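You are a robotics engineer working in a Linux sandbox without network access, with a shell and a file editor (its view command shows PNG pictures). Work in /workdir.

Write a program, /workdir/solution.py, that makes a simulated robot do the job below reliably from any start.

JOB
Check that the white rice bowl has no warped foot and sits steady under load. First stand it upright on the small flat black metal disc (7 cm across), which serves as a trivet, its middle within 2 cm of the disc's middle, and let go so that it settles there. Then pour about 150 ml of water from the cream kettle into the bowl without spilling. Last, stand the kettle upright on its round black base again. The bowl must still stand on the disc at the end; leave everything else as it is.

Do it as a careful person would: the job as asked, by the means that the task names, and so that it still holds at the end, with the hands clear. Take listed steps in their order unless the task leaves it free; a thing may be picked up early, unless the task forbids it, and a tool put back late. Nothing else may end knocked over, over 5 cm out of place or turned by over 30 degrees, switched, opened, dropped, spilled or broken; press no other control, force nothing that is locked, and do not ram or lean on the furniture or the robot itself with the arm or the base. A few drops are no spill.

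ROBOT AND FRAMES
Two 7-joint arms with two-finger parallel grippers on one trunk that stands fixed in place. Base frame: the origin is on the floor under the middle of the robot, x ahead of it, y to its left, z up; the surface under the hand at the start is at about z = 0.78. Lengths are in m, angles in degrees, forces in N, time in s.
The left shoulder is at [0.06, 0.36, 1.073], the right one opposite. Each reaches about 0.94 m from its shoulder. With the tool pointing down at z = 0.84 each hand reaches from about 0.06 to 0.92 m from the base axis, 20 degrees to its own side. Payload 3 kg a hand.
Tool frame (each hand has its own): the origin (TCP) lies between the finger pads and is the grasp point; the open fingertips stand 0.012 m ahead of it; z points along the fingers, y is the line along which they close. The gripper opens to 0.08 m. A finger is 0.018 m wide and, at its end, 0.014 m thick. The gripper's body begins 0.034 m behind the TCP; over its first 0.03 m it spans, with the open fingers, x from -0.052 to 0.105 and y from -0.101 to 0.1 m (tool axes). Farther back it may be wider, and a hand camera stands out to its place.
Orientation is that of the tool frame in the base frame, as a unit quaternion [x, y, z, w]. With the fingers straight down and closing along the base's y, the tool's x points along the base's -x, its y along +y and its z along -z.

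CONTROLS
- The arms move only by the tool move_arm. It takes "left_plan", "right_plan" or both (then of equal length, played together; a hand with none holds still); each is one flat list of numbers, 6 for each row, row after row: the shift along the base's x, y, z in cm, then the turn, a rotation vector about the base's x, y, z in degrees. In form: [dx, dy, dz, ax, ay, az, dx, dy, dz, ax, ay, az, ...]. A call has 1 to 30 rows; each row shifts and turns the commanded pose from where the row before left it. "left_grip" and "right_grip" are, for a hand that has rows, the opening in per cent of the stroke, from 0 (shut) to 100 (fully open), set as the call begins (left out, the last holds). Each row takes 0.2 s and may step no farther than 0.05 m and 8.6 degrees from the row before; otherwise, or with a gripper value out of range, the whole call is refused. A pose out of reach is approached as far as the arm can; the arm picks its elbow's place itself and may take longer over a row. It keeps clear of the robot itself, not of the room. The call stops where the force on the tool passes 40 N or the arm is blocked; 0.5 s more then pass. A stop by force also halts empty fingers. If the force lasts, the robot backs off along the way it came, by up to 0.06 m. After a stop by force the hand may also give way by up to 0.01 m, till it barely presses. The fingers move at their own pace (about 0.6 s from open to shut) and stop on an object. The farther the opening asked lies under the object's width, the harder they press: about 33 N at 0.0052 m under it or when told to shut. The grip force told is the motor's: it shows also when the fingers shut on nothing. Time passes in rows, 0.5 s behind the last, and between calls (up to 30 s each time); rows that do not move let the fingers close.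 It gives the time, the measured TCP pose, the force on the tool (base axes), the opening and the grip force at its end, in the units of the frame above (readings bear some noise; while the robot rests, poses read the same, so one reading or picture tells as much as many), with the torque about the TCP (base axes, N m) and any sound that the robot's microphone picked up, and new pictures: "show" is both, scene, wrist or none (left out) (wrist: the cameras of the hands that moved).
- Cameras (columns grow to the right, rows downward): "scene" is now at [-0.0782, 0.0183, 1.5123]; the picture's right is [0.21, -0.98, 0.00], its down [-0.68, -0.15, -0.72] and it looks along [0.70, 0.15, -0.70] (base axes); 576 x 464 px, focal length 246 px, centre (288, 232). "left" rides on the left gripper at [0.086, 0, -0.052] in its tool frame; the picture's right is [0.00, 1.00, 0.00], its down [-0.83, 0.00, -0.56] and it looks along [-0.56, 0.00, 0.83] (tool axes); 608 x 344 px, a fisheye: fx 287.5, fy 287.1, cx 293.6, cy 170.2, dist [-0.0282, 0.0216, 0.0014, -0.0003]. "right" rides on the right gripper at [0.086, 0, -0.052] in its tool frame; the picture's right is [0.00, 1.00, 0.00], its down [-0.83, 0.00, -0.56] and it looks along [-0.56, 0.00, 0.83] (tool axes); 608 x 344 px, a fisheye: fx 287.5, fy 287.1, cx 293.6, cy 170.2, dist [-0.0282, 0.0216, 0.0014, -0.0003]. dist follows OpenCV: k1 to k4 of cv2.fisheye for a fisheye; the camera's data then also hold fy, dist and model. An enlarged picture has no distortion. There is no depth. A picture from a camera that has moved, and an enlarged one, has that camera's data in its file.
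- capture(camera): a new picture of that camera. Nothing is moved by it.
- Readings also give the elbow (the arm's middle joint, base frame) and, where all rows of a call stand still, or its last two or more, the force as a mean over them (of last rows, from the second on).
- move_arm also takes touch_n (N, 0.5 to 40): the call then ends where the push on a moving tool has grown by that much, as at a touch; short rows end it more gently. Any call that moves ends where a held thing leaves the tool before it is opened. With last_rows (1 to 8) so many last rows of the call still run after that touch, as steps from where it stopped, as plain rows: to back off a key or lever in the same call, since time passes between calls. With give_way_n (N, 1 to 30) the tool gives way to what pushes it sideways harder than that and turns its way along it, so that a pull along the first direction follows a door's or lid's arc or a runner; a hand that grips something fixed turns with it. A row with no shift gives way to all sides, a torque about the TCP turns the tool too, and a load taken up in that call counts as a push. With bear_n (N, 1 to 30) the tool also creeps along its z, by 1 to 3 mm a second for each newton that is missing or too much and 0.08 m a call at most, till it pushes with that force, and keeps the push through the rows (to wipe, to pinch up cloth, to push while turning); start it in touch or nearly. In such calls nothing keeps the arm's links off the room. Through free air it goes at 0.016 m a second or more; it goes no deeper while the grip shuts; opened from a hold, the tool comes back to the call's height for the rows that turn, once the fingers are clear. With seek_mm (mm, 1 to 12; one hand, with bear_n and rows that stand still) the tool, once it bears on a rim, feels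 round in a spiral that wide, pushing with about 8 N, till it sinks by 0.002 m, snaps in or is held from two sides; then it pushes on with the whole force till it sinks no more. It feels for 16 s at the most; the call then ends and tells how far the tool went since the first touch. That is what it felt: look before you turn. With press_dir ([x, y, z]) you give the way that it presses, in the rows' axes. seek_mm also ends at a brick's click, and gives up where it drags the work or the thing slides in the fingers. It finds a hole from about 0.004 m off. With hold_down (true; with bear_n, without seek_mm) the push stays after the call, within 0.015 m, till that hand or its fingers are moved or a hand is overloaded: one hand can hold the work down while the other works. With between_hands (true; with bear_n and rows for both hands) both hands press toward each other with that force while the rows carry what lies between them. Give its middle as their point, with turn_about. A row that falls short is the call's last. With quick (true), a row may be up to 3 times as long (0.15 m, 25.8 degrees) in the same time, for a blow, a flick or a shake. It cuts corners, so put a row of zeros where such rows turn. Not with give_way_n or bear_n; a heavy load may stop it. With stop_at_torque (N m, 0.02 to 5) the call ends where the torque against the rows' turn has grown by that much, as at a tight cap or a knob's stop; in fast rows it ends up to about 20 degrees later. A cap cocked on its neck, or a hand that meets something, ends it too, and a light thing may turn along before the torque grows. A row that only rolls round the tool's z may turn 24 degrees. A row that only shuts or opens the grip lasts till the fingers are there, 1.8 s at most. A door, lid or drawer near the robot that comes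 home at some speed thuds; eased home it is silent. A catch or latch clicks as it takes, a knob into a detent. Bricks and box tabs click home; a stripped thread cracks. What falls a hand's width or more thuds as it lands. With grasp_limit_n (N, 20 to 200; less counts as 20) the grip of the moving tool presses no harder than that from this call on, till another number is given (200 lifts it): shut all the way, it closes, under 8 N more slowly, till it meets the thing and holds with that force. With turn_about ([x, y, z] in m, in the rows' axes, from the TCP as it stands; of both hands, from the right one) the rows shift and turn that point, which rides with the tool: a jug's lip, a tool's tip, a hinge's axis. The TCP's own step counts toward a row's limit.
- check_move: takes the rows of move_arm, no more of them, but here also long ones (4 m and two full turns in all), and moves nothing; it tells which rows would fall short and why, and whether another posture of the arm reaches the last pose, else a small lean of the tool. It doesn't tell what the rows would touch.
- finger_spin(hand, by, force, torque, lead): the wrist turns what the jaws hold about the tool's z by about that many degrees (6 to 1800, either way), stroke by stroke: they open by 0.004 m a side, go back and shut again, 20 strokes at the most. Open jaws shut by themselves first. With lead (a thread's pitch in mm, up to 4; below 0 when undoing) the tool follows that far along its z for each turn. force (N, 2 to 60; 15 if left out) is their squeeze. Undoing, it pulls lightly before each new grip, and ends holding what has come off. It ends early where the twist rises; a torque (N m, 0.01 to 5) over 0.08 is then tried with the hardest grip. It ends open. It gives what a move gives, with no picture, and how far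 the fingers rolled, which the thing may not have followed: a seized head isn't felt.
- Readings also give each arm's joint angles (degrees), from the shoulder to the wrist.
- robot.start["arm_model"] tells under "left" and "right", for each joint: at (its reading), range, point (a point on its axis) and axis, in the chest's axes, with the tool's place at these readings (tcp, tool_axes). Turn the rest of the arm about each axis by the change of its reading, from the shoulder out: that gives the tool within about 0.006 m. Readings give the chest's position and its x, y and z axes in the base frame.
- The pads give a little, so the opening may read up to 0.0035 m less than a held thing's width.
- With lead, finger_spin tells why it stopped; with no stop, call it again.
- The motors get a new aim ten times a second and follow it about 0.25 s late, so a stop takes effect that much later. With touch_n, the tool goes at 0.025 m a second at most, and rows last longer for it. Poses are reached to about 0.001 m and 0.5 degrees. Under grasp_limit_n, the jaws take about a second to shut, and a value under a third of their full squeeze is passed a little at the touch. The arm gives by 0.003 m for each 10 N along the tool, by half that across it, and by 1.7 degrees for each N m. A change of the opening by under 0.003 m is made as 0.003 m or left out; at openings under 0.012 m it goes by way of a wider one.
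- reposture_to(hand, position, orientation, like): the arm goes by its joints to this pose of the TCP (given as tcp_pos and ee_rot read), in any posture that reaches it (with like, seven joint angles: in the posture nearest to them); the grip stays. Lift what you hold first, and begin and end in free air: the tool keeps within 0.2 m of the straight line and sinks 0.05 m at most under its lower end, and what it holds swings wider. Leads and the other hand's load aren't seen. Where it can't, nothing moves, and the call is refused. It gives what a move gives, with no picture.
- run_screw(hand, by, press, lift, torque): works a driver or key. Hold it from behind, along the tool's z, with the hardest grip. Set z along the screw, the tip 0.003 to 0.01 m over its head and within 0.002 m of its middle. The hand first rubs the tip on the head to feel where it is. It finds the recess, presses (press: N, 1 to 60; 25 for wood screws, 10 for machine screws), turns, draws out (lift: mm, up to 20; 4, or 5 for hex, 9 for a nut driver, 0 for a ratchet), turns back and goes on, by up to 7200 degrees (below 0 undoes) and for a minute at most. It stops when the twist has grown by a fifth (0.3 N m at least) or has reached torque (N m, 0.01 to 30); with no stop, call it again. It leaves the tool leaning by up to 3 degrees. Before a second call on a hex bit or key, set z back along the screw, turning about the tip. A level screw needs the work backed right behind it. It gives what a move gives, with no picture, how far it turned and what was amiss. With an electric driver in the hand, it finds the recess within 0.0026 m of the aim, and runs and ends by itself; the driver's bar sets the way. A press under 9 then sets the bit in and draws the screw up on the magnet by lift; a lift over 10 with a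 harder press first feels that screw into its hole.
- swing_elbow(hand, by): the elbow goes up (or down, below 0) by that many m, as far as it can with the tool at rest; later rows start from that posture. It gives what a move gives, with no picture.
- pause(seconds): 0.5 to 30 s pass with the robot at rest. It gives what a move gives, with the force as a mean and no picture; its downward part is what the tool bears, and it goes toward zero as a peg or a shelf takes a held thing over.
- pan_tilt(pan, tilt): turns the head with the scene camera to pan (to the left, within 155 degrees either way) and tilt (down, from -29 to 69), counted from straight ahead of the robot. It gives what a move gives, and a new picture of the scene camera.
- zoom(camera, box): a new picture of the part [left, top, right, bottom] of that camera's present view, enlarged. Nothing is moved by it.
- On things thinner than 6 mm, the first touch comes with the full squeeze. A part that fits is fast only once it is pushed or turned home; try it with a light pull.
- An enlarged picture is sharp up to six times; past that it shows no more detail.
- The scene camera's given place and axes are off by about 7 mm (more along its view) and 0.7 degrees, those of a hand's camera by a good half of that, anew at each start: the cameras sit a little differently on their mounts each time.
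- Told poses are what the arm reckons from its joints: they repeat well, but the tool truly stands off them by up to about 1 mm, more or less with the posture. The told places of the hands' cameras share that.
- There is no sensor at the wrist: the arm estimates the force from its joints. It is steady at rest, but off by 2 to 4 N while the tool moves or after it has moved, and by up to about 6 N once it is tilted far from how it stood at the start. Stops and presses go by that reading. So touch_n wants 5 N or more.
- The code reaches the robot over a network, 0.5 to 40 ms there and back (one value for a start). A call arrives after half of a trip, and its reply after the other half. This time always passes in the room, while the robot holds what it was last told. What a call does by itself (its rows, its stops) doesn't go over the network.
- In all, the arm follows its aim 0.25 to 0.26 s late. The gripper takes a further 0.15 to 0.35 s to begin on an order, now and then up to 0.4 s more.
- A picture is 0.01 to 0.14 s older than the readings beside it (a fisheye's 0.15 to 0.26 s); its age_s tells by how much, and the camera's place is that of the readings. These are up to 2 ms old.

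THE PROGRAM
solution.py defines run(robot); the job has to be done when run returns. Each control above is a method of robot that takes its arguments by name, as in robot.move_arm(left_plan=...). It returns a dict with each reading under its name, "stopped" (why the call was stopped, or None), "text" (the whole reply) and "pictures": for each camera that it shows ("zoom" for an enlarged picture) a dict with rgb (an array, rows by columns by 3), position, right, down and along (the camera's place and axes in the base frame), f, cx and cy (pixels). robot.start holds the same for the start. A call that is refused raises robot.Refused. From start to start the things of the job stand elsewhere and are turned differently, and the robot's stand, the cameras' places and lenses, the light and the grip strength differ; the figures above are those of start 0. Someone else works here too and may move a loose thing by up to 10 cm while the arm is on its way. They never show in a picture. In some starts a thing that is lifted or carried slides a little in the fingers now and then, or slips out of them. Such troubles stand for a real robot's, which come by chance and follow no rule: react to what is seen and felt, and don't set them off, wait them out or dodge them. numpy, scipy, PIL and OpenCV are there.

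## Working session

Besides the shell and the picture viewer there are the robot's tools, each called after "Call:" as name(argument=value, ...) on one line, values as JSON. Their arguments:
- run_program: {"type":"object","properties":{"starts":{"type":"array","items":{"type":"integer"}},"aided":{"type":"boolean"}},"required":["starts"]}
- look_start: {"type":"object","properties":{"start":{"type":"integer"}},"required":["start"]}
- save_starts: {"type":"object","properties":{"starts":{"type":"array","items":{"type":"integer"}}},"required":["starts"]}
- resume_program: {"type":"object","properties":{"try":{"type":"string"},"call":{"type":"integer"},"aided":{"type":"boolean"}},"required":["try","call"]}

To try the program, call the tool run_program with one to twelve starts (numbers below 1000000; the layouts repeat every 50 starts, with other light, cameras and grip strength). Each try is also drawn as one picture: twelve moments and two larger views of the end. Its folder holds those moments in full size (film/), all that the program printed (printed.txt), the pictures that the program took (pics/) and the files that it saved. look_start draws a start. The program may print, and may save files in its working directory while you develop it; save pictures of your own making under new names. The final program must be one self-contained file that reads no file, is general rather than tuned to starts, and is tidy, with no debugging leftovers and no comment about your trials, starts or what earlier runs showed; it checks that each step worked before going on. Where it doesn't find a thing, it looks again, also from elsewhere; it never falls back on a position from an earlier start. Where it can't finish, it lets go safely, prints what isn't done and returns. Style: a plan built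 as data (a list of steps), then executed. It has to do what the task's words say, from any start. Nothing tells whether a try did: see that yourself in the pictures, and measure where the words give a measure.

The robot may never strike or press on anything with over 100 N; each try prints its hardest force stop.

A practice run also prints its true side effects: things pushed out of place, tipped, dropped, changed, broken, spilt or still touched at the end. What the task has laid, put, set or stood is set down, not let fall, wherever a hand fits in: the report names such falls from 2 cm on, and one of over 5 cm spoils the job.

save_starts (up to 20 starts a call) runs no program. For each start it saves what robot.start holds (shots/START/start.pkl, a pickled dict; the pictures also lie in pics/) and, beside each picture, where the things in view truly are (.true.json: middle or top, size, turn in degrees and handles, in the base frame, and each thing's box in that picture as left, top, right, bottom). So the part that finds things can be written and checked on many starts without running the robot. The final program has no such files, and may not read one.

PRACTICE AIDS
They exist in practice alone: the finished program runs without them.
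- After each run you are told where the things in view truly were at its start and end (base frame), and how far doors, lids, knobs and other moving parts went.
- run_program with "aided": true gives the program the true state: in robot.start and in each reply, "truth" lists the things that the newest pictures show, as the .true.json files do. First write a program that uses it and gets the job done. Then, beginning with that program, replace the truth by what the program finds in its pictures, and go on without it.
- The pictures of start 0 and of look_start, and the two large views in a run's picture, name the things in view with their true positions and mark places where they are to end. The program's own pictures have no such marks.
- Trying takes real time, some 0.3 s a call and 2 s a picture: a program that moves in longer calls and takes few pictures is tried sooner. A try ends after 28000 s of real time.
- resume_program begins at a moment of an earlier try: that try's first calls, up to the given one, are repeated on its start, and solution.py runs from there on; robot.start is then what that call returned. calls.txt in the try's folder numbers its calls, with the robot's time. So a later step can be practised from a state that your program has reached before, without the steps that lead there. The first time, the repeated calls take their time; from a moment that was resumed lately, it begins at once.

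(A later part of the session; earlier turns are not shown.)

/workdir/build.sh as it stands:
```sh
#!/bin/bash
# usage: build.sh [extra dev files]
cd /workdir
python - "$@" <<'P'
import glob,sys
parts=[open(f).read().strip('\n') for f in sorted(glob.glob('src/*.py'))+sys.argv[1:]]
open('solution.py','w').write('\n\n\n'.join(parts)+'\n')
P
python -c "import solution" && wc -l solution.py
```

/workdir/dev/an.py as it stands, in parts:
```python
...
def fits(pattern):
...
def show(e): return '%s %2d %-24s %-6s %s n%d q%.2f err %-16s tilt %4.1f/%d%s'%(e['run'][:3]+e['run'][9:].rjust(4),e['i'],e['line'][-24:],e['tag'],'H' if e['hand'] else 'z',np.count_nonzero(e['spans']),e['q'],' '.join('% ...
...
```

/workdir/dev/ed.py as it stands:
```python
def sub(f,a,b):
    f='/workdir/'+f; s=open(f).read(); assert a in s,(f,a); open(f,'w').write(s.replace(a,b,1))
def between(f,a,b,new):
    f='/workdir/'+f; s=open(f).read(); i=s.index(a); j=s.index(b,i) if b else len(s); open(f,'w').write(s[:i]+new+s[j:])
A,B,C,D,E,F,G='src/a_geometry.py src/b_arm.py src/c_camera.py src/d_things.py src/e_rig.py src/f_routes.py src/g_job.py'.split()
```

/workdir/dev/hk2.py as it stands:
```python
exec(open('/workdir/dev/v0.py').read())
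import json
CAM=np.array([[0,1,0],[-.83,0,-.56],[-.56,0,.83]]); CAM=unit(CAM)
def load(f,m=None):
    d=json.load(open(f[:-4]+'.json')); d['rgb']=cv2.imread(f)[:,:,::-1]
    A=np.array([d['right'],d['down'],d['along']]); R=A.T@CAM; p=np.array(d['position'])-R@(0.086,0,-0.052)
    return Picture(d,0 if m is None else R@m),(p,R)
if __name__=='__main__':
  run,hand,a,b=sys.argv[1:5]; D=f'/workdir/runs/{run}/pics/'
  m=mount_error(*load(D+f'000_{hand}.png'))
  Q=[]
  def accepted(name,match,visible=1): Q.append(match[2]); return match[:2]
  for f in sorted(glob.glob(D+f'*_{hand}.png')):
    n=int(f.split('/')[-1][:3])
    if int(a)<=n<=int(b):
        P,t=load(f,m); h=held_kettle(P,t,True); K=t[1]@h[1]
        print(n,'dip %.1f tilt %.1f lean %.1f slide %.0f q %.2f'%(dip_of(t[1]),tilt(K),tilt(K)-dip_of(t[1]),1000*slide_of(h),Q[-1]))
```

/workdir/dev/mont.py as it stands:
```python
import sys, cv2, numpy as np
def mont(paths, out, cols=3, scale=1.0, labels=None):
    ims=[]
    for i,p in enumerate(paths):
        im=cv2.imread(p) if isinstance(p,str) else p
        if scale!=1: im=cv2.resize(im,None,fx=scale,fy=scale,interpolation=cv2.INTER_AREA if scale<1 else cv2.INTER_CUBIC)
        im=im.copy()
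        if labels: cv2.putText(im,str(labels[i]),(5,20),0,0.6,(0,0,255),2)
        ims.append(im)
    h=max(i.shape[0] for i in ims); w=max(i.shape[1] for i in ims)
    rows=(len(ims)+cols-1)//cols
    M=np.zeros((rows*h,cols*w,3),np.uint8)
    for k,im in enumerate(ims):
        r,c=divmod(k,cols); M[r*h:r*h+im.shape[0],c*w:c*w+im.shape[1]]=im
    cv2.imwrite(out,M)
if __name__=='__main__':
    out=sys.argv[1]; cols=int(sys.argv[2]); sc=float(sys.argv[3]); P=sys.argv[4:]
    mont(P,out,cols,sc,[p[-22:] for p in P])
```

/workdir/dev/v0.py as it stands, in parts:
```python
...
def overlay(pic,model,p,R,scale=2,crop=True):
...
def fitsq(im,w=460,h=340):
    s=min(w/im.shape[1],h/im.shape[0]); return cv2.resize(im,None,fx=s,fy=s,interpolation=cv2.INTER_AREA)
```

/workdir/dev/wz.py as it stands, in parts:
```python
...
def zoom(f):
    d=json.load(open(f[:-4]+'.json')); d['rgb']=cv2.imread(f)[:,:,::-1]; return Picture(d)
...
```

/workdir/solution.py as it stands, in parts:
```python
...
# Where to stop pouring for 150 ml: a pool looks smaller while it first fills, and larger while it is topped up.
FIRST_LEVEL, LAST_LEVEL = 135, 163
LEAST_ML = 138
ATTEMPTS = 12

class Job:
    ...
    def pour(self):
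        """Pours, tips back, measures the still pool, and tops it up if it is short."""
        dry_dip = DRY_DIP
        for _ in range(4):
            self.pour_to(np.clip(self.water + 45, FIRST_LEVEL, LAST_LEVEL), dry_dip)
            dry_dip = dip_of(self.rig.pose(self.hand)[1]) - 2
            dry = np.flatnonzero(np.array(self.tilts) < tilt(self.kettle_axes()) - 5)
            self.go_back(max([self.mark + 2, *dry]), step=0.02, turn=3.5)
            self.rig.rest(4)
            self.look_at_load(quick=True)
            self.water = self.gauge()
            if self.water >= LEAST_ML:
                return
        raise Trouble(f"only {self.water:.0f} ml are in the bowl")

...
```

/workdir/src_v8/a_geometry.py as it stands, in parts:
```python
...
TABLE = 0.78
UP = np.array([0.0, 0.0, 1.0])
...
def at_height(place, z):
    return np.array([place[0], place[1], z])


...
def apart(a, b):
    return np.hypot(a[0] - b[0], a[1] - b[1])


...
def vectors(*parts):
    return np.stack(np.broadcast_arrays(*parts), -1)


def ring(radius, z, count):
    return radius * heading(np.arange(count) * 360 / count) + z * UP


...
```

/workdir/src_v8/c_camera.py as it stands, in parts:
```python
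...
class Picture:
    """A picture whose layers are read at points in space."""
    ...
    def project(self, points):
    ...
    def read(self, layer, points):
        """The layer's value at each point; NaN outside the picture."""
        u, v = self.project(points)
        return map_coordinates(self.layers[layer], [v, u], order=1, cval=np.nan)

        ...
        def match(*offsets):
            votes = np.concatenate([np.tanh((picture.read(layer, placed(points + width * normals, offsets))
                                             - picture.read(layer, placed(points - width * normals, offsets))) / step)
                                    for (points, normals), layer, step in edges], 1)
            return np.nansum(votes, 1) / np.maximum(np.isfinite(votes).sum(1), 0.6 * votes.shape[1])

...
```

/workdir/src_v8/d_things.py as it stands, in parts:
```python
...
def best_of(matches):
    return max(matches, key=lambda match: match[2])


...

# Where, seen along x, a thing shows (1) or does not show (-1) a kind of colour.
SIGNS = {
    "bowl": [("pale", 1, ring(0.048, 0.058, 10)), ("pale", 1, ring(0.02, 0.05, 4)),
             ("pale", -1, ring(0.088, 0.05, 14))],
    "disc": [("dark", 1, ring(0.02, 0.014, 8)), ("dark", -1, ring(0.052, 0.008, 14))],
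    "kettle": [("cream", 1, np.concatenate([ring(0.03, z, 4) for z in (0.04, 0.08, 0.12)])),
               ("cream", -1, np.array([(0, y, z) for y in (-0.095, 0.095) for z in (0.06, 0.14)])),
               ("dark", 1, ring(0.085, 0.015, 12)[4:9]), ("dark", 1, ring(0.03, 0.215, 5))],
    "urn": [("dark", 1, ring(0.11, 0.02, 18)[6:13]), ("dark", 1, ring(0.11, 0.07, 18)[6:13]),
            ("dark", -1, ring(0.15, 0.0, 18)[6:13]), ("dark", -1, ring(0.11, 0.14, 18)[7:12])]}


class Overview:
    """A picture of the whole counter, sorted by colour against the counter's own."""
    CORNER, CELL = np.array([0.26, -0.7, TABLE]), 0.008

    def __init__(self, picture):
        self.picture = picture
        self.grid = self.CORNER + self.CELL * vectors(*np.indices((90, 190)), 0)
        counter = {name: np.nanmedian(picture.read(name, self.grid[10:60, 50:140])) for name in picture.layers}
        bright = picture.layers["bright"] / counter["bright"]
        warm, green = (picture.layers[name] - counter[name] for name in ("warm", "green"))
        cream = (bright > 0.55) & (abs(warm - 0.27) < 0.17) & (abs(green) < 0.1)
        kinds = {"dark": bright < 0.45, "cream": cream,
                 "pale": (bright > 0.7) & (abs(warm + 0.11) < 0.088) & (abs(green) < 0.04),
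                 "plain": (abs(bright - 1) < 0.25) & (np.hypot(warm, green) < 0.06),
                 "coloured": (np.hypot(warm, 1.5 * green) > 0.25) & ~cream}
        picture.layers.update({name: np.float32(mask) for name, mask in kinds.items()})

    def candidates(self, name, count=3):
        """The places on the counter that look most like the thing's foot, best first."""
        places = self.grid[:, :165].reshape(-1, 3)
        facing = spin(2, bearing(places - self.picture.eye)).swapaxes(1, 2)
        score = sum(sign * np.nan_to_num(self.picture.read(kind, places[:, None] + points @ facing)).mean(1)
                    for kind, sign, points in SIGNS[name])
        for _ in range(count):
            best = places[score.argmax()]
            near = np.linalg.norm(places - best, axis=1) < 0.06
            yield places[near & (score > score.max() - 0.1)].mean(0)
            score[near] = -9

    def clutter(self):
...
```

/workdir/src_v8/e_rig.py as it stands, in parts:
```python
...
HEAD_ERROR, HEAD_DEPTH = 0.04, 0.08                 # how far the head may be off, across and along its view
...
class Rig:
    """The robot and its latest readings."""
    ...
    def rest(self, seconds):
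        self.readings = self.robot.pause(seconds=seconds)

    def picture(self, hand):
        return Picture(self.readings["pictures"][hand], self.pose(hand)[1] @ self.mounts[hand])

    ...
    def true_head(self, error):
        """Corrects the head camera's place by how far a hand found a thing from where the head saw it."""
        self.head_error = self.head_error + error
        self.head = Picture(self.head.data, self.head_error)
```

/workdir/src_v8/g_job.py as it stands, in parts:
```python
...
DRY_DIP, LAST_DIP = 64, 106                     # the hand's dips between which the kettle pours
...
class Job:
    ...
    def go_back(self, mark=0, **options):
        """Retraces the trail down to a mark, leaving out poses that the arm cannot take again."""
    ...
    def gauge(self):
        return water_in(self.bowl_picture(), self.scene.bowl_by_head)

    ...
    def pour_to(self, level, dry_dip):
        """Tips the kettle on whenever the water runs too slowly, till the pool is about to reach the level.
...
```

```bash
cd /workdir && export OMP_NUM_THREADS=1 && ls -d runs/*_start30 | tr '\n' ' '; cat $(ls -d runs/*_start30 | tail -1)/printed.txt | cut -c1-200 | tail -4; cat > dev/ox.py <<'EOF'
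exec(open('/workdir/dev/wz.py').read().split("if __name__=='__main__':\n    print")[0])
D='/workdir/runs/073_start645/pics/'
B=np.array([0.545,0.036,TABLE]); ims=[]
for n in('004','009','014','019'):
    P=zoom(D+n+'_scene.png'); u,v=P.project(B+0.04*UP); u,v=int(u),int(v)
    rgb=P.data['rgb']; gu,gv=P.project(np.array([1.0,-0.1,0.9]))
    print(n,'wall',rgb[int(gv),int(gu)],'bowl inside',rgb[v-6:v+3,u-6:u+6].reshape(-1,3).mean(0).round(),'warm',np.round(P.read('warm',B+ring(0.048,0.058,10)),2),'bright',np.round(P.read('bright',B+ring(0.048,0.058,10)),2))
    ims.append(cv2.resize(np.ascontiguousarray(rgb[v-36:v+36,u-45:u+45,::-1]),None,fx=4,fy=4,interpolation=cv2.INTER_CUBIC))
d=sorted(glob.glob('/workdir/runs/*_start30'))[-1]
Z=sorted(glob.glob(d+'/pics/*_zoom.png'))
for z in (Z[1],Z[4],Z[len(Z)*2//3],Z[-2]): ims.append(cv2.resize(cv2.imread(z),(360,288),interpolation=cv2.INTER_AREA))
mont(ims,'/tmp/m.png',4)
EOF
python dev/ox.py
```

```text
004 wall [170 207 183] bowl inside [255. 255. 255.] warm [ 0.    0.    0.   -0.   -0.01 -0.01 -0.    0.01  0.02  0.  ] bright [1.   1.   1.   1.   0.97 0.99 1.   0.99 0.98 1.  ]
009 wall [172 212 187] bowl inside [255. 255. 255.] warm [ 0.   -0.   -0.   -0.   -0.   -0.01 -0.    0.    0.01  0.  ] bright [1. 1. 1. 1. 1. 1. 1. 1. 1. 1.]
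014 wall [170 208 184] bowl inside [255. 255. 255.] warm [-0.    0.    0.   -0.   -0.01 -0.   -0.    0.01  0.02  0.  ] bright [1.   1.   1.   1.   0.96 1.   1.   0.98 0.99 1.  ]
019 wall [173 213 188] bowl inside [255. 255. 255.] warm [-0.    0.    0.   -0.   -0.   -0.01  0.    0.01  0.01  0.  ] bright [1.   1.   1.   1.   1.   0.99 1.   1.   1.   1.  ]ls: cannot access 'runs/*_start30': No such file or directory
ls: cannot access 'runs/*_start30': No such file or directory
cat: /printed.txt: No such file or directory
Traceback (most recent call last):
  File "/workdir/dev/ox.py", line 9, in <module>
    d=sorted(glob.glob('/workdir/runs/*_start30'))[-1]
      ~~~~~~~~~~~~~~~~~~~~~~~~~~~~~~~~~~~~~~~~~~~~^^^^
IndexError: list index out of range
```

View /tmp/m.png

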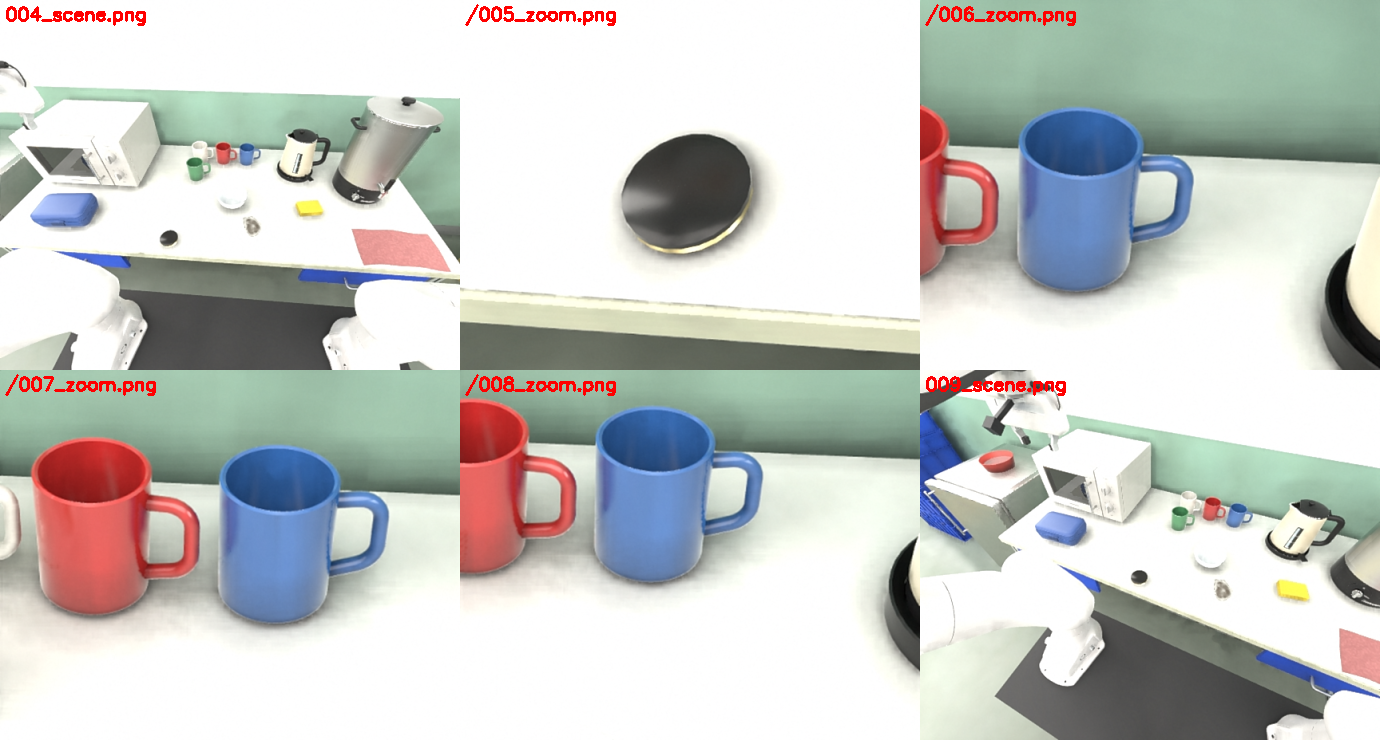

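```bash
cd /workdir && cat > dev/x21.py <<'EOF'
ATTEMPTS=1
def truth(n): return np.array(SPY.T[n]['centre'])
_cand=Overview.candidates
def candidates(self,name,count=3):
    if name=='bowl': yield at_height(truth('rice bowl'),TABLE)
    else:
        C=list(_cand(self,name,count)); print(name,np.round(C[0][:2],2),end='; '); yield from C
Overview.candidates=candidates
_bm=best_match
def best_match(name,picture,place,reach,*a,**k):
    r=_bm(name,picture,place,reach,*a,**k)
    if name=='bowl' and picture.data.get('model')!='fisheye':
        print('bowl q%.2f'%r[2],end='; ')
        return truth('rice bowl')-0.0315*UP,np.eye(3),1
    return r
_acc=accepted
def accepted(name,match,visible=1.0): return match[:2] if name=='bowl' else _acc(name,match,visible)
_spot=Rig.spot
def spot(self,name,*a,**k):
    r=_spot(self,name,*a,**k)
    if name=='disc' and not self.head_error.any():
        self.true_head(at_height(truth('burner cap')-r[0],0)); r=_spot(self,name,*a,**k)
    return r
Rig.spot=spot
_w=water_in
def water_in(p,b):
    try: v=_w(p,b)
    except Trouble: v=0
    print('%.0f'%v,end=' '); return v
LAST_DIP=98
def pour(self):
    self.pour_to(135,DRY_DIP); self.go_back(len(self.trail)-6,step=0.02,turn=3.5); self.rig.rest(4); self.gauge(); self.water=150
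PLAN=[(n,pour if n.startswith('pour') else s,w) for n,s,w in PLAN]
EOF
./build.sh dev/shim.py dev/x21.py
```

```text
1453 solution.py
```

Call:
run_program(starts=[645,30], aided=true)

```text
start 645: the program ran to its end; ended at 37 s after 20 calls; force stops 0; side effects: none; picture: runs/074_start645/film.png
truly, at the start (base frame, m): rice bowl middle [0.545, 0.036, 0.812], turned -126.0 degrees; burner cap middle [0.344, 0.268, 0.788], turned -35.0 degrees; kettle middle [0.79, -0.305, 0.894], turned -90.0 degrees; kettle lid middle [0.791, -0.277, 0.995], turned to -0.0 degrees (shut 0.0, open 82.0); urn lid middle [0.691, -0.56, 1.187], turned -90.0 degrees; urn tap lever middle [0.535, -0.56, 0.953], turned to 0.0 degrees (shut 0.0, open 60.0); mug middle [0.713, 0.21, 0.828], turned -80.0 degrees; sponge middle [0.53, -0.3, 0.795]; kettle switch middle [0.693, -0.329, 0.818], turned to -0.0 degrees (shut 0.0, open 14.0); urn heat dial middle [0.582, -0.5, 0.831], turned to 180.0 degrees (shut 180.0, open 0.0); microwave power dial middle [0.59, 0.547, 0.974], turned to 180.0 degrees (shut 0.0, open 180.0); mug middle [0.846, 0.085, 0.828], turned -103.0 degrees; mug middle [0.849, 0.209, 0.828], turned -92.0 degrees; urn middle [0.665, -0.56, 0.975], turned -90.0 degrees
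truly, at the end (base frame, m): rice bowl middle [0.518, 0.116, 0.812], turned -125.0 degrees; burner cap middle [0.344, 0.268, 0.788], turned -35.0 degrees; kettle middle [0.79, -0.305, 0.894], turned -90.0 degrees; urn lid middle [0.691, -0.56, 1.187], turned -90.0 degrees; urn tap lever middle [0.535, -0.56, 0.953], turned to 0.0 degrees (shut 0.0, open 60.0); microwave power dial middle [0.59, 0.547, 0.974], turned to 180.0 degrees (shut 0.0, open 180.0)
truly, parts that move: kettle lid turns from 0 (shut) to 82 (open) degrees: -0 at the start, -0 to -0 on the way, -0 at the end; urn tap lever turns from 0 (shut) to 60 (open) degrees: 0 at the start, 0 to 0 on the way, 0 at the end; kettle switch turns from 0 (shut) to 14 (open) degrees: -0 at the start, -0 to -0 on the way, -0 at the end; urn heat dial turns from 180 (shut) to 0 (open) degrees: 180 at the start, 180 to 180 on the way, 180 at the end; microwave power dial turns from 0 (shut) to 180 (open) degrees: 180 at the start, 180 to 180 on the way, 180 at the end
disc [0.33 0.28]; bowl q0.32; kettle [ 0.78 -0.26]; urn [ 0.7  -0.54]; MOVED rice bowl [0.545, 0.036, 0.812] [0.525, 0.094, 0.812] call 15 t 21.4 [0.66 0.14]
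MOVED rice bowl [0.525, 0.094, 0.812] [0.518, 0.116, 0.812] call 16 t 22.4 [0.65 0.16]
Could not pick up the bowl: the fingers missed the bowl's wall.
Not done: standing the bowl on the disc; pouring 150 ml into the bowl
end t 37.4 calls 20

start 30: the program ran to its end; ended at 271 s after 169 calls; force stops 0; side effects: none; picture: runs/074_start30/film.png
truly, at the start (base frame, m): rice bowl middle [0.636, 0.19, 0.812], turned 66.0 degrees; burner cap middle [0.412, 0.055, 0.788], turned -90.0 degrees; kettle middle [0.84, -0.123, 0.894], turned -90.0 degrees; microwave power dial middle [0.59, 0.597, 0.974], turned to 180.0 degrees (shut 0.0, open 180.0); kettle lid middle [0.841, -0.095, 0.995], turned to -0.0 degrees (shut 0.0, open 82.0); urn lid middle [0.691, -0.51, 1.187], turned -90.0 degrees; microwave timer dial middle [0.59, 0.597, 0.877], turned to -0.0 degrees (shut 0.0, open 300.0); mug middle [0.763, 0.392, 0.828], turned -80.0 degrees; kettle switch middle [0.743, -0.147, 0.818], turned to -0.0 degrees (shut 0.0, open 14.0); sponge middle [0.53, -0.25, 0.795]; urn tap lever middle [0.535, -0.51, 0.953], turned to 0.0 degrees (shut 0.0, open 60.0); mug middle [0.896, 0.267, 0.828], turned -103.0 degrees; mug middle [0.899, 0.391, 0.828], turned -92.0 degrees; urn heat dial middle [0.582, -0.45, 0.831], turned to 180.0 degrees (shut 180.0, open 0.0)
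truly, at the end (base frame, m): rice bowl middle [0.416, 0.053, 0.828], turned 7.0 degrees; burner cap middle [0.412, 0.055, 0.788], turned -90.0 degrees; kettle middle [0.821, -0.069, 0.894], turned 129.0 degrees; urn lid middle [0.691, -0.51, 1.187], turned -90.0 degrees; urn tap lever middle [0.535, -0.51, 0.953], turned to 0.0 degrees (shut 0.0, open 60.0); microwave power dial middle [0.59, 0.597, 0.974], turned to 180.0 degrees (shut 0.0, open 180.0)
truly, parts that move: microwave power dial turns from 0 (shut) to 180 (open) degrees: 180 at the start, 180 to 180 on the way, 180 at the end; kettle lid turns from 0 (shut) to 82 (open) degrees: -0 at the start, -0 to -0 on the way, -0 at the end; microwave timer dial turns from 0 (shut) to 300 (open) degrees: -0 at the start, -0 to -0 on the way, -0 at the end; kettle switch turns from 0 (shut) to 14 (open) degrees: -0 at the start, -0 to -0 on the way, 0 at the end; urn tap lever turns from 0 (shut) to 60 (open) degrees: 0 at the start, 0 to 0 on the way, 0 at the end; urn heat dial turns from 180 (shut) to 0 (open) degrees: 180 at the start, 180 to 180 on the way, 180 at the end
disc [0.41 0.05]; bowl q0.38; kettle [ 0.85 -0.1 ]; urn [ 0.7  -0.51]; bowl q0.46; bowl q0.46; kettle [ 0.85 -0.09]; urn [ 0.7  -0.51]; bowl q0.46; kettle [ 0.85 -0.09]; urn [ 0.7  -0.51]; bowl q0.46; 0 0 0 0 0 0 0 0 0 0 0 0 0 15 17 19 21 21 36 56 85 88 101 110 116 123 132 143 seat touch [-3.4]; bowl q0.48; kettle [ 0.84 -0.09]; urn [ 0.7  -0.51]; Done: the bowl stands on the disc with about 150 ml, the kettle on its base.
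end t 270.6 calls 169
```

```bash
cd /workdir && ./build.sh && md5sum solution.py && export OMP_NUM_THREADS=1 && cat > dev/ox.py <<'EOF'
exec(open('/workdir/dev/an.py').read())
ims=[]
E=[e for e in fits('074_start645') if not e['hand'] and e['tag']=='bowl']
for e in E[:1]:
    print(show(e)); ims+= [fitsq(np.ascontiguousarray(e['pic']['rgb'][:,:,::-1]),360,288),fitsq(overlay(e['P'],bowl_model,*e['result'][:2],1,False),360,288)]
A=fits('074_start30'); E=[e for e in A if not e['hand'] and e['tag']=='bowl']
for e in E: print(show(e))
ims+=[fitsq(overlay(e['P'],bowl_model,*e['result'][:2],1,False),360,288) for e in E[:2]]
W=[e for e in A if e['tag']=='water']
ims+=[fitsq(np.ascontiguousarray(W[i]['pic']['rgb'][:,:,::-1]),360,288) for i in (2,-10,-5,-1)]
mont(ims,'/tmp/m.png',4)
EOF
python dev/ox.py
```

```text
1354 solution.py
d14d4a270345512d7b2d7d947fa519e8  solution.py
074 645  2 survey/find              bowl   z n3 q0.32 err   -0    4    0   tilt  0.0/0
074  30  2 survey/find              bowl   z n3 q0.38 err   -4   -1    1   tilt  0.0/0
074  30 17 place_bowl/bowl_by_head  bowl   z n5 q0.46 err   -5    1    7   tilt  3.0/3
074  30 18 survey/bowl_stands       bowl   z n5 q0.46 err   -6    3   10   tilt  2.8/3
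074  30 31 survey/bowl_stands       bowl   z n5 q0.46 err   -6    3   10   tilt  2.7/3
074  30 38 plan_again/bowl_by_head  bowl   z n5 q0.46 err   -8    3   12   tilt  3.3/3
074  30 51 carry_kettle             bowl   z n2 q0.42 err    2    2    0   tilt  0.0/3
074  30 107 survey/bowl_stands       bowl   z n5 q0.48 err   -7    3   11   tilt  3.0/3
```

View /tmp/m.png

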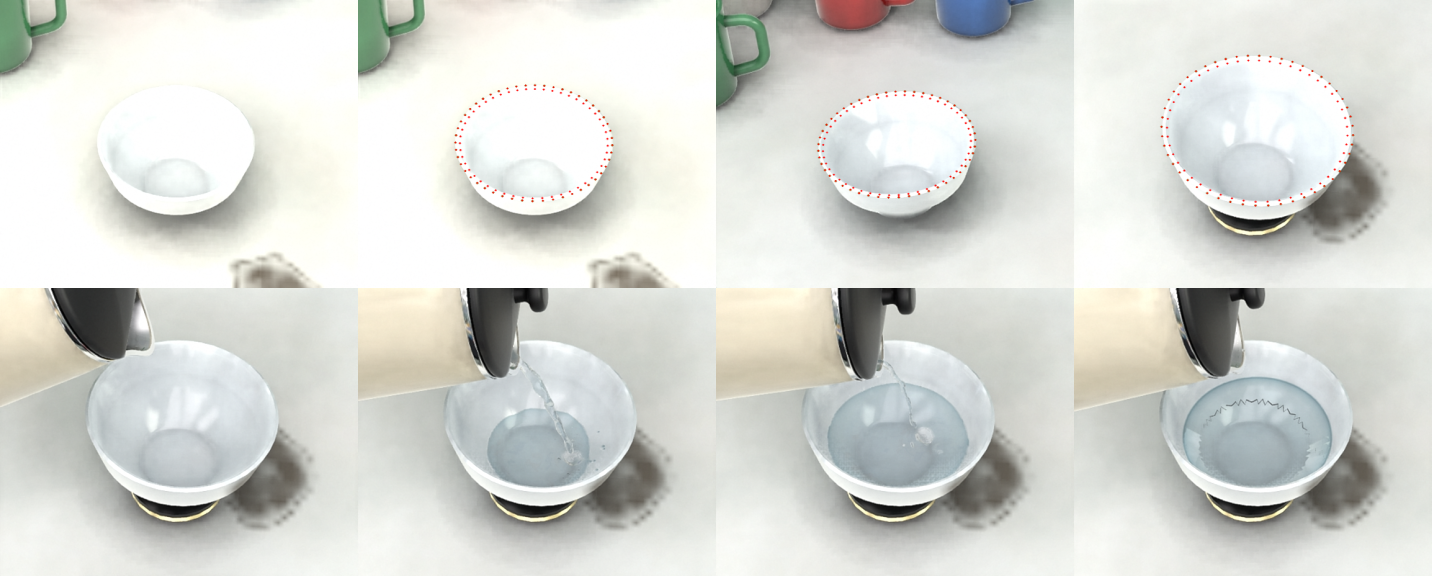

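```bash
cd /workdir && export OMP_NUM_THREADS=1 && python - <<'EOF'
exec(open('dev/ed.py').read())
s=open(D).read()
a=s.index('# Where, seen along x, a thing shows'); b=s.index('class Overview:')
s=s[:a]+'''# Where, seen along x, a thing shows (1) or does not show (-1) a kind of colour.
SIGNS = [
    ("bowl", [("pale", 1, ring(0.048, 0.058, 10)), ("pale", 1, ring(0.02, 0.05, 4)),
              ("pale", -1, ring(0.088, 0.05, 14))]),
    # In glaring light the bowl has no tint, but it still has a shadow.
    ("bowl", [("plain", 1, ring(0.055, 0.06, 12)), ("shaded", -1, ring(0.055, 0.06, 12)),
              ("shaded", 1, ring(0.045, 0.0, 16)[5:12]), ("shaded", -1, ring(0.12, 0.0, 16)[4:13])]),
    ("disc", [("dark", 1, ring(0.02, 0.014, 8)), ("dark", -1, ring(0.052, 0.008, 14))]),
    ("kettle", [("cream", 1, np.concatenate([ring(0.03, z, 4) for z in (0.04, 0.08, 0.12)])),
                ("cream", -1, np.array([(0, y, z) for y in (-0.095, 0.095) for z in (0.06, 0.14)])),
                ("dark", 1, ring(0.085, 0.015, 12)[4:9]), ("dark", 1, ring(0.03, 0.215, 5))]),
    ("urn", [("dark", 1, ring(0.11, 0.02, 18)[6:13]), ("dark", 1, ring(0.11, 0.07, 18)[6:13]),
             ("dark", -1, ring(0.15, 0.0, 18)[6:13]), ("dark", -1, ring(0.11, 0.14, 18)[7:12])])]


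'''+s[b:]
open(D,'w').write(s)
sub(D,'''        kinds = {"dark": bright < 0.45, "cream": cream,
''','''        kinds = {"dark": bright < 0.45, "cream": cream,
                 "shaded": (abs(bright - 0.73) < 0.18) & (np.hypot(warm, green) < 0.1),
''')
sub(D,'''        score = sum(sign * np.nan_to_num(self.picture.read(kind, places[:, None] + points @ facing)).mean(1)
                    for kind, sign, points in SIGNS[name])
        for _ in range(count):
            best = places[score.argmax()]
            near = np.linalg.norm(places - best, axis=1) < 0.06
            yield places[near & (score > score.max() - 0.1)].mean(0)
            score[near] = -9
''','''        for signs in (signs for thing, signs in SIGNS if thing == name):
            score = sum(sign * np.nan_to_num(self.picture.read(kind, places[:, None] + points @ facing)).mean(1)
                        for kind, sign, points in signs)
            for _ in range(count):
                best = places[score.argmax()]
                near = np.linalg.norm(places - best, axis=1) < 0.06
                yield places[near & (score > score.max() - 0.1)].mean(0)
                score[near] = -9
''')
EOF
cat > dev/ox2.py <<'EOF'
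exec(open('/workdir/dev/v0.py').read())
import json,os
def load(f,level=None):
    d=json.load(open(f[:-4]+'.json')); d['rgb']=cv2.imread(f)[:,:,::-1]
    if level:
        P=Picture(d); g=Overview.CORNER+Overview.CELL*vectors(*np.indices((90,190)),0); P.layers['g']=d['rgb'].mean(2)
        c=np.nanmedian(P.read('g',g[10:60,50:140])); d['rgb']=np.clip(d['rgb']*(level/c),0,255)
    return Picture(d)
def axis_place(f,z):
    d=json.load(open(f[:-4]+'.json')); h,w=cv2.imread(f).shape[:2]
    ray=np.array([(w/2-d['cx'])/d['f'],(h/2-d['cy'])/d['f'],1])@np.array([d['right'],d['down'],d['along']]); e=np.array(d['position'])
    return e+ray*(z-e[2])/ray[2]
if __name__=='__main__':
  for level in eval(sys.argv[1]):
    out={n:[] for n in('bowl','disc','kettle','urn')}
    for d in sorted(glob.glob('/workdir/runs/07[023]_*')):
        if '645' in d: continue
        f=sorted(glob.glob(d+'/pics/*_scene.png'))[1]
        V0,V=Overview(load(f)),Overview(load(f,level))
        for n in out:
            t=next(V0.candidates(n)); C=[apart(c,t) for c in V.candidates(n)]
            out[n].append(next((str(i) for i,e in enumerate(C) if e<0.03),'-') if level or n!='bowl' else next((str(i) for i,e in enumerate(C) if e<0.03 and i>2),'-'))
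    print(level,{n:''.join(v) for n,v in out.items()},flush=True)
  for f in sorted(glob.glob('/workdir/runs/073_start645/pics/*_scene.png'))[1:5]:
    print([int(1000*apart(c,(0.545,0.036))) for c in Overview(load(f)).candidates('bowl')])
EOF
(python dev/ox2.py "[None,255,300]" > /tmp/a.txt & python dev/ox2.py "[120,275,330]" > /tmp/b.txt; wait); cat /tmp/a.txt; head -3 /tmp/b.txt
```

```text
None {'bowl': '33333333333333333333333333333333333', 'disc': '00000000000000000000000000000000000', 'kettle': '00000000000000000000000000000000000', 'urn': '00000000000000000000000000000000000'}
255 {'bowl': '3-330300--3303333303333333033303330', 'disc': '00000000000001000000000000000000000', 'kettle': '00000000000000000000000000000000000', 'urn': '00000000000000000000000000000000000'}
300 {'bowl': '3-333333333333333333333333333433333', 'disc': '1000000000001-10000000001000000000-', 'kettle': '00000000000000000010000000000000000', 'urn': '00000000000000000000000000000000000'}
[311, 253, 229, 28, 46, 424]
[314, 399, 263, 25, 40, 100]
[321, 245, 347, 20, 79, 330]
[317, 237, 213, 20, 33, 163]
120 {'bowl': '00000000000000000000000000000000000', 'disc': '00000000000000000000000000000000000', 'kettle': '00000000000000000000000000000000000', 'urn': '00000000000000000000000000000000000'}
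275 {'bowl': '3-333333333333333333333333333-33333', 'disc': '00000000000001100000000000000000000', 'kettle': '00000000000000000000000000000000000', 'urn': '00000000000000000000000000000000000'}
330 {'bowl': '35333333333333333434333333333333333', 'disc': '1000000010001-200-0000001000010000-', 'kettle': '00001000000000000010000000000000000', 'urn': '00000000000000000000000000000000000'}
```

```bash
cd /workdir && python - <<'EOF'
import cv2,glob,numpy as np,sys
sys.path.insert(0,'dev')
from mont import mont
F=['runs/070_start620/pics/%d_zoom.png'%n for n in (144,146,149,180,226,233)]
mont([cv2.resize(cv2.imread(z),(300,240),interpolation=cv2.INTER_AREA) for z in F],'/tmp/m.png',3,1.0,[z[-12:-9] for z in F])
EOF
```

```text
(no output)
```

View /tmp/m.png

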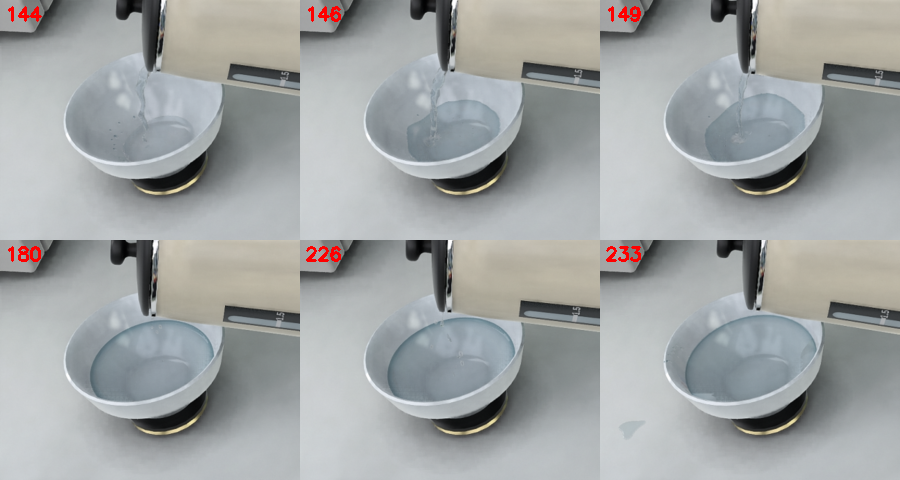

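```bash
cd /workdir && export OMP_NUM_THREADS=1 && python - <<'EOF'
exec(open('dev/ed.py').read())
sub(G,'''FIRST_LEVEL, LAST_LEVEL = 135, 163
LEAST_ML = 138
''','''FIRST_LEVEL, TOP_LEVELS = 135, (150, 156, 161, 165)
LEAST_ML = 132
''')
sub(G,'''        for _ in range(4):
            self.pour_to(np.clip(self.water + 45, FIRST_LEVEL, LAST_LEVEL), dry_dip)
''','''        for top_level in TOP_LEVELS:
            self.pour_to(np.clip(self.water + 45, FIRST_LEVEL, top_level), dry_dip)
''')
EOF
awk 'length>120' src/*.py; ./build.sh && md5sum solution.py && python dev/unused.py
```

```text
1359 solution.py
3f3d3ed9cab34a90423b56c970905954  solution.py
unused {'_', '__init__'}
undefined set()
always {'job'}
```

Call:
run_program(starts=[645,30,175])

```text
start 645: the program ran to its end; ended at 138 s after 398 calls; force stops 0; side effects: none; picture: runs/075_start645/film.png
truly, at the start (base frame, m): rice bowl middle [0.545, 0.036, 0.812], turned -126.0 degrees; burner cap middle [0.344, 0.268, 0.788], turned -35.0 degrees; kettle middle [0.79, -0.305, 0.894], turned -90.0 degrees; kettle lid middle [0.791, -0.277, 0.995], turned to -0.0 degrees (shut 0.0, open 82.0); urn lid middle [0.691, -0.56, 1.187], turned -90.0 degrees; urn tap lever middle [0.535, -0.56, 0.953], turned to 0.0 degrees (shut 0.0, open 60.0); mug middle [0.713, 0.21, 0.828], turned -80.0 degrees; sponge middle [0.53, -0.3, 0.795]; kettle switch middle [0.693, -0.329, 0.818], turned to -0.0 degrees (shut 0.0, open 14.0); urn heat dial middle [0.582, -0.5, 0.831], turned to 180.0 degrees (shut 180.0, open 0.0); microwave power dial middle [0.59, 0.547, 0.974], turned to 180.0 degrees (shut 0.0, open 180.0); mug middle [0.846, 0.085, 0.828], turned -103.0 degrees; mug middle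 [0.849, 0.209, 0.828], turned -92.0 degrees; urn middle [0.665, -0.56, 0.975], turned -90.0 degrees
truly, at the end (base frame, m): rice bowl middle [0.545, 0.036, 0.812], turned -126.0 degrees; burner cap middle [0.344, 0.268, 0.788], turned -35.0 degrees; kettle middle [0.79, -0.305, 0.894], turned -90.0 degrees; urn lid middle [0.691, -0.56, 1.187], turned -90.0 degrees; urn tap lever middle [0.535, -0.56, 0.953], turned to 0.0 degrees (shut 0.0, open 60.0); microwave power dial middle [0.59, 0.547, 0.974], turned to 180.0 degrees (shut 0.0, open 180.0)
truly, parts that move: kettle lid turns from 0 (shut) to 82 (open) degrees: -0 at the start, -0 to -0 on the way, -0 at the end; urn tap lever turns from 0 (shut) to 60 (open) degrees: 0 at the start, 0 to 0 on the way, 0 at the end; kettle switch turns from 0 (shut) to 14 (open) degrees: -0 at the start, -0 to -0 on the way, -0 at the end; urn heat dial turns from 180 (shut) to 0 (open) degrees: 180 at the start, 180 to 180 on the way, 180 at the end; microwave power dial turns from 0 (shut) to 180 (open) degrees: 180 at the start, 180 to 180 on the way, 180 at the end
Could not find the things: the bowl, the disc or the kettle is not to be seen.
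Could not find the things: the bowl, the disc or the kettle is not to be seen.
Could not find the things: the bowl, the disc or the kettle is not to be seen.
Could not find the things: the bowl, the disc or the kettle is not to be seen.
Could not find the things: the bowl, the disc or the kettle is not to be seen.
Could not find the things: the bowl, the disc or the kettle is not to be seen.
Could not find the things: the bowl, the disc or the kettle is not to be seen.
Could not find the things: the bowl, the disc or the kettle is not to be seen.
Could not find the things: the bowl, the disc or the kettle is not to be seen.
Could not find the things: the bowl, the disc or the kettle is not to be seen.
Could not find the things: the bowl, the disc or the kettle is not to be seen.
Could not find the things: the bowl, the disc or the kettle is not to be seen.
Not done: standing the bowl on the disc; pouring 150 ml into the bowl

start 30: the program ran to its end; ended at 276 s after 184 calls; force stops 0; side effects: none; picture: runs/075_start30/film.png
truly, at the start (base frame, m): rice bowl middle [0.636, 0.19, 0.812], turned 66.0 degrees; burner cap middle [0.412, 0.055, 0.788], turned -90.0 degrees; kettle middle [0.84, -0.123, 0.894], turned -90.0 degrees; microwave power dial middle [0.59, 0.597, 0.974], turned to 180.0 degrees (shut 0.0, open 180.0); kettle lid middle [0.841, -0.095, 0.995], turned to -0.0 degrees (shut 0.0, open 82.0); urn lid middle [0.691, -0.51, 1.187], turned -90.0 degrees; microwave timer dial middle [0.59, 0.597, 0.877], turned to -0.0 degrees (shut 0.0, open 300.0); mug middle [0.763, 0.392, 0.828], turned -80.0 degrees; kettle switch middle [0.743, -0.147, 0.818], turned to -0.0 degrees (shut 0.0, open 14.0); sponge middle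 [0.53, -0.25, 0.795]; urn tap lever middle [0.535, -0.51, 0.953], turned to 0.0 degrees (shut 0.0, open 60.0); mug middle [0.896, 0.267, 0.828], turned -103.0 degrees; mug middle [0.899, 0.391, 0.828], turned -92.0 degrees; urn heat dial middle [0.582, -0.45, 0.831], turned to 180.0 degrees (shut 180.0, open 0.0)
truly, at the end (base frame, m): rice bowl middle [0.417, 0.054, 0.828], turned 8.0 degrees; burner cap middle [0.412, 0.055, 0.788], turned -90.0 degrees; kettle middle [0.822, -0.07, 0.894], turned 132.0 degrees; urn lid middle [0.691, -0.51, 1.187], turned -90.0 degrees; urn tap lever middle [0.535, -0.51, 0.953], turned to 0.0 degrees (shut 0.0, open 60.0); microwave power dial middle [0.59, 0.597, 0.974], turned to 180.0 degrees (shut 0.0, open 180.0)
truly, parts that move: microwave power dial turns from 0 (shut) to 180 (open) degrees: 180 at the start, 180 to 180 on the way, 180 at the end; kettle lid turns from 0 (shut) to 82 (open) degrees: -0 at the start, -0 to -0 on the way, -0 at the end; microwave timer dial turns from 0 (shut) to 300 (open) degrees: -0 at the start, -0 to -0 on the way, -0 at the end; kettle switch turns from 0 (shut) to 14 (open) degrees: -0 at the start, -0 to -0 on the way, 0 at the end; urn tap lever turns from 0 (shut) to 60 (open) degrees: 0 at the start, 0 to 0 on the way, 0 at the end; urn heat dial turns from 180 (shut) to 0 (open) degrees: 180 at the start, 180 to 180 on the way, 180 at the end
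Done: the bowl stands on the disc with about 160 ml, the kettle on its base.

start 175: the program ran to its end; ended at 367 s after 227 calls; force stops 0; side effects: none; picture: runs/075_start175/film.png
truly, at the start (base frame, m): rice bowl middle [0.655, -0.087, 0.812], turned -166.0 degrees; burner cap middle [0.465, -0.102, 0.788], turned 49.0 degrees; kettle middle [0.79, -0.329, 0.894], turned -90.0 degrees; urn tap lever middle [0.535, -0.56, 0.953], turned to 0.0 degrees (shut 0.0, open 60.0); urn heat dial middle [0.582, -0.5, 0.831], turned to 180.0 degrees (shut 180.0, open 0.0); sponge middle [0.53, -0.3, 0.795]; kettle lid middle [0.791, -0.301, 0.995], turned to -0.0 degrees (shut 0.0, open 82.0); urn middle [0.665, -0.56, 0.975], turned -90.0 degrees; kettle switch middle [0.693, -0.353, 0.818], turned to -0.0 degrees (shut 0.0, open 14.0); tea towel middle [0.371, -0.603, 0.781], its own corners [[0.291, -0.45, 0.782], [0.289, -0.746, 0.781], [0.442, -0.753, 0.781], [0.444, -0.457, 0.782]], 100% lying open; kettle base middle [0.79, -0.298, 0.791], turned -90.0 degrees; tea table right drawer middle [0.416, -0.48, 0.666], slid to 0.0 (shut 0.0, open 0.32)
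truly, at the end (base frame, m): rice bowl middle [0.473, -0.11, 0.828], turned 162.0 degrees; burner cap middle [0.465, -0.102, 0.788], turned 49.0 degrees; kettle middle [0.774, -0.274, 0.894], turned 124.0 degrees; urn lid middle [0.691, -0.56, 1.187], turned -90.0 degrees; urn tap lever middle [0.535, -0.56, 0.953], turned to 0.0 degrees (shut 0.0, open 60.0); microwave power dial middle [0.59, 0.547, 0.974], turned to 180.0 degrees (shut 0.0, open 180.0)
truly, parts that move: urn tap lever turns from 0 (shut) to 60 (open) degrees: 0 at the start, 0 to 0 on the way, 0 at the end; urn heat dial turns from 180 (shut) to 0 (open) degrees: 180 at the start, 180 to 180 on the way, 180 at the end; kettle lid turns from 0 (shut) to 82 (open) degrees: -0 at the start, -0 to 2.3 on the way, -0 at the end; kettle switch turns from 0 (shut) to 14 (open) degrees: -0 at the start, -0 to -0 on the way, 0 at the end; tea table right drawer slides from 0 (shut) to 320 (open) mm: 0 at the start, 0 to 0 on the way, 0 at the end; microwave power dial turns from 0 (shut) to 180 (open) degrees: 180 at the start, 180 to 180 on the way, 180 at the end
Could not pick up the bowl: the bowl is not where it should be.
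Done: the bowl stands on the disc with about 140 ml, the kettle on its base.
```

```bash
cd /workdir && export OMP_NUM_THREADS=1 && cat > dev/ox3.py <<'EOF'
exec(open('/workdir/dev/ox2.py').read().split("if __name__")[0])
F=sorted(glob.glob('/workdir/runs/075_start645/pics/*.png'))[3:35]; ims=[]
for f in F:
    if 'scene' in f: print(); continue
    P=load(f); pl=axis_place(f,TABLE+0.055)-0.055*UP
    if apart(pl,(0.344,0.268))<0.08: print('disc %.2f'%best_match('disc',P,axis_place(f,TABLE+0.01)-0.01*UP,0.04,HEAD_DEPTH)[2],end=' | '); continue
    M=[best_match('bowl',P,pl,0.04,HEAD_DEPTH) for _ in range(3)]
    print(int(1000*apart(pl,(0.545,0.036))),np.round([m[2] for m in M],2),end=' | ')
    if apart(pl,(0.545,0.036))<0.03: ims.append(fitsq(overlay(P,bowl_model,*best_of(M)[:2],1,False),320,256))
mont(ims,'/tmp/m.png',4)
EOF
python dev/ox3.py
```

```text
disc 0.69 | 325 [0.15 0.15 0.15] | 231 [0.12 0.12 0.12] | 257 [0.09 0.09 0.09] | 29 [0.16 0.16 0.16] | 51 [0.02 0.02 0.02] | 388 [0.06 0.06 0.06] | 
299 [0.06 0.06 0.06] | 353 [0.08 0.08 0.08] | disc 0.73 | 315 [0.14 0.14 0.14] | 233 [0.11 0.11 0.11] | 383 [0.09 0.09 0.09] | 27 [0.15 0.15 0.15] | 38 [0.08 0.08 0.08] | 101 [0.05 0.05 0.05] | 
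311 [0.12 0.12 0.08] | 359 [0.09 0.09 0.1 ] | disc 0.71 | 326 [0.09 0.09 0.09] | 221 [0.1  0.09 0.1 ] | 337 [0.07 0.07 0.07] | 20 [0.14 0.14 0.14] | 36 [0.12 0.12 0.12] | 59 [0.09 0.09 0.09] | 
disc 0.72 | 318 [0.14 0.14 0.14] | 263 [0.13 0.13 0.13] | 
```

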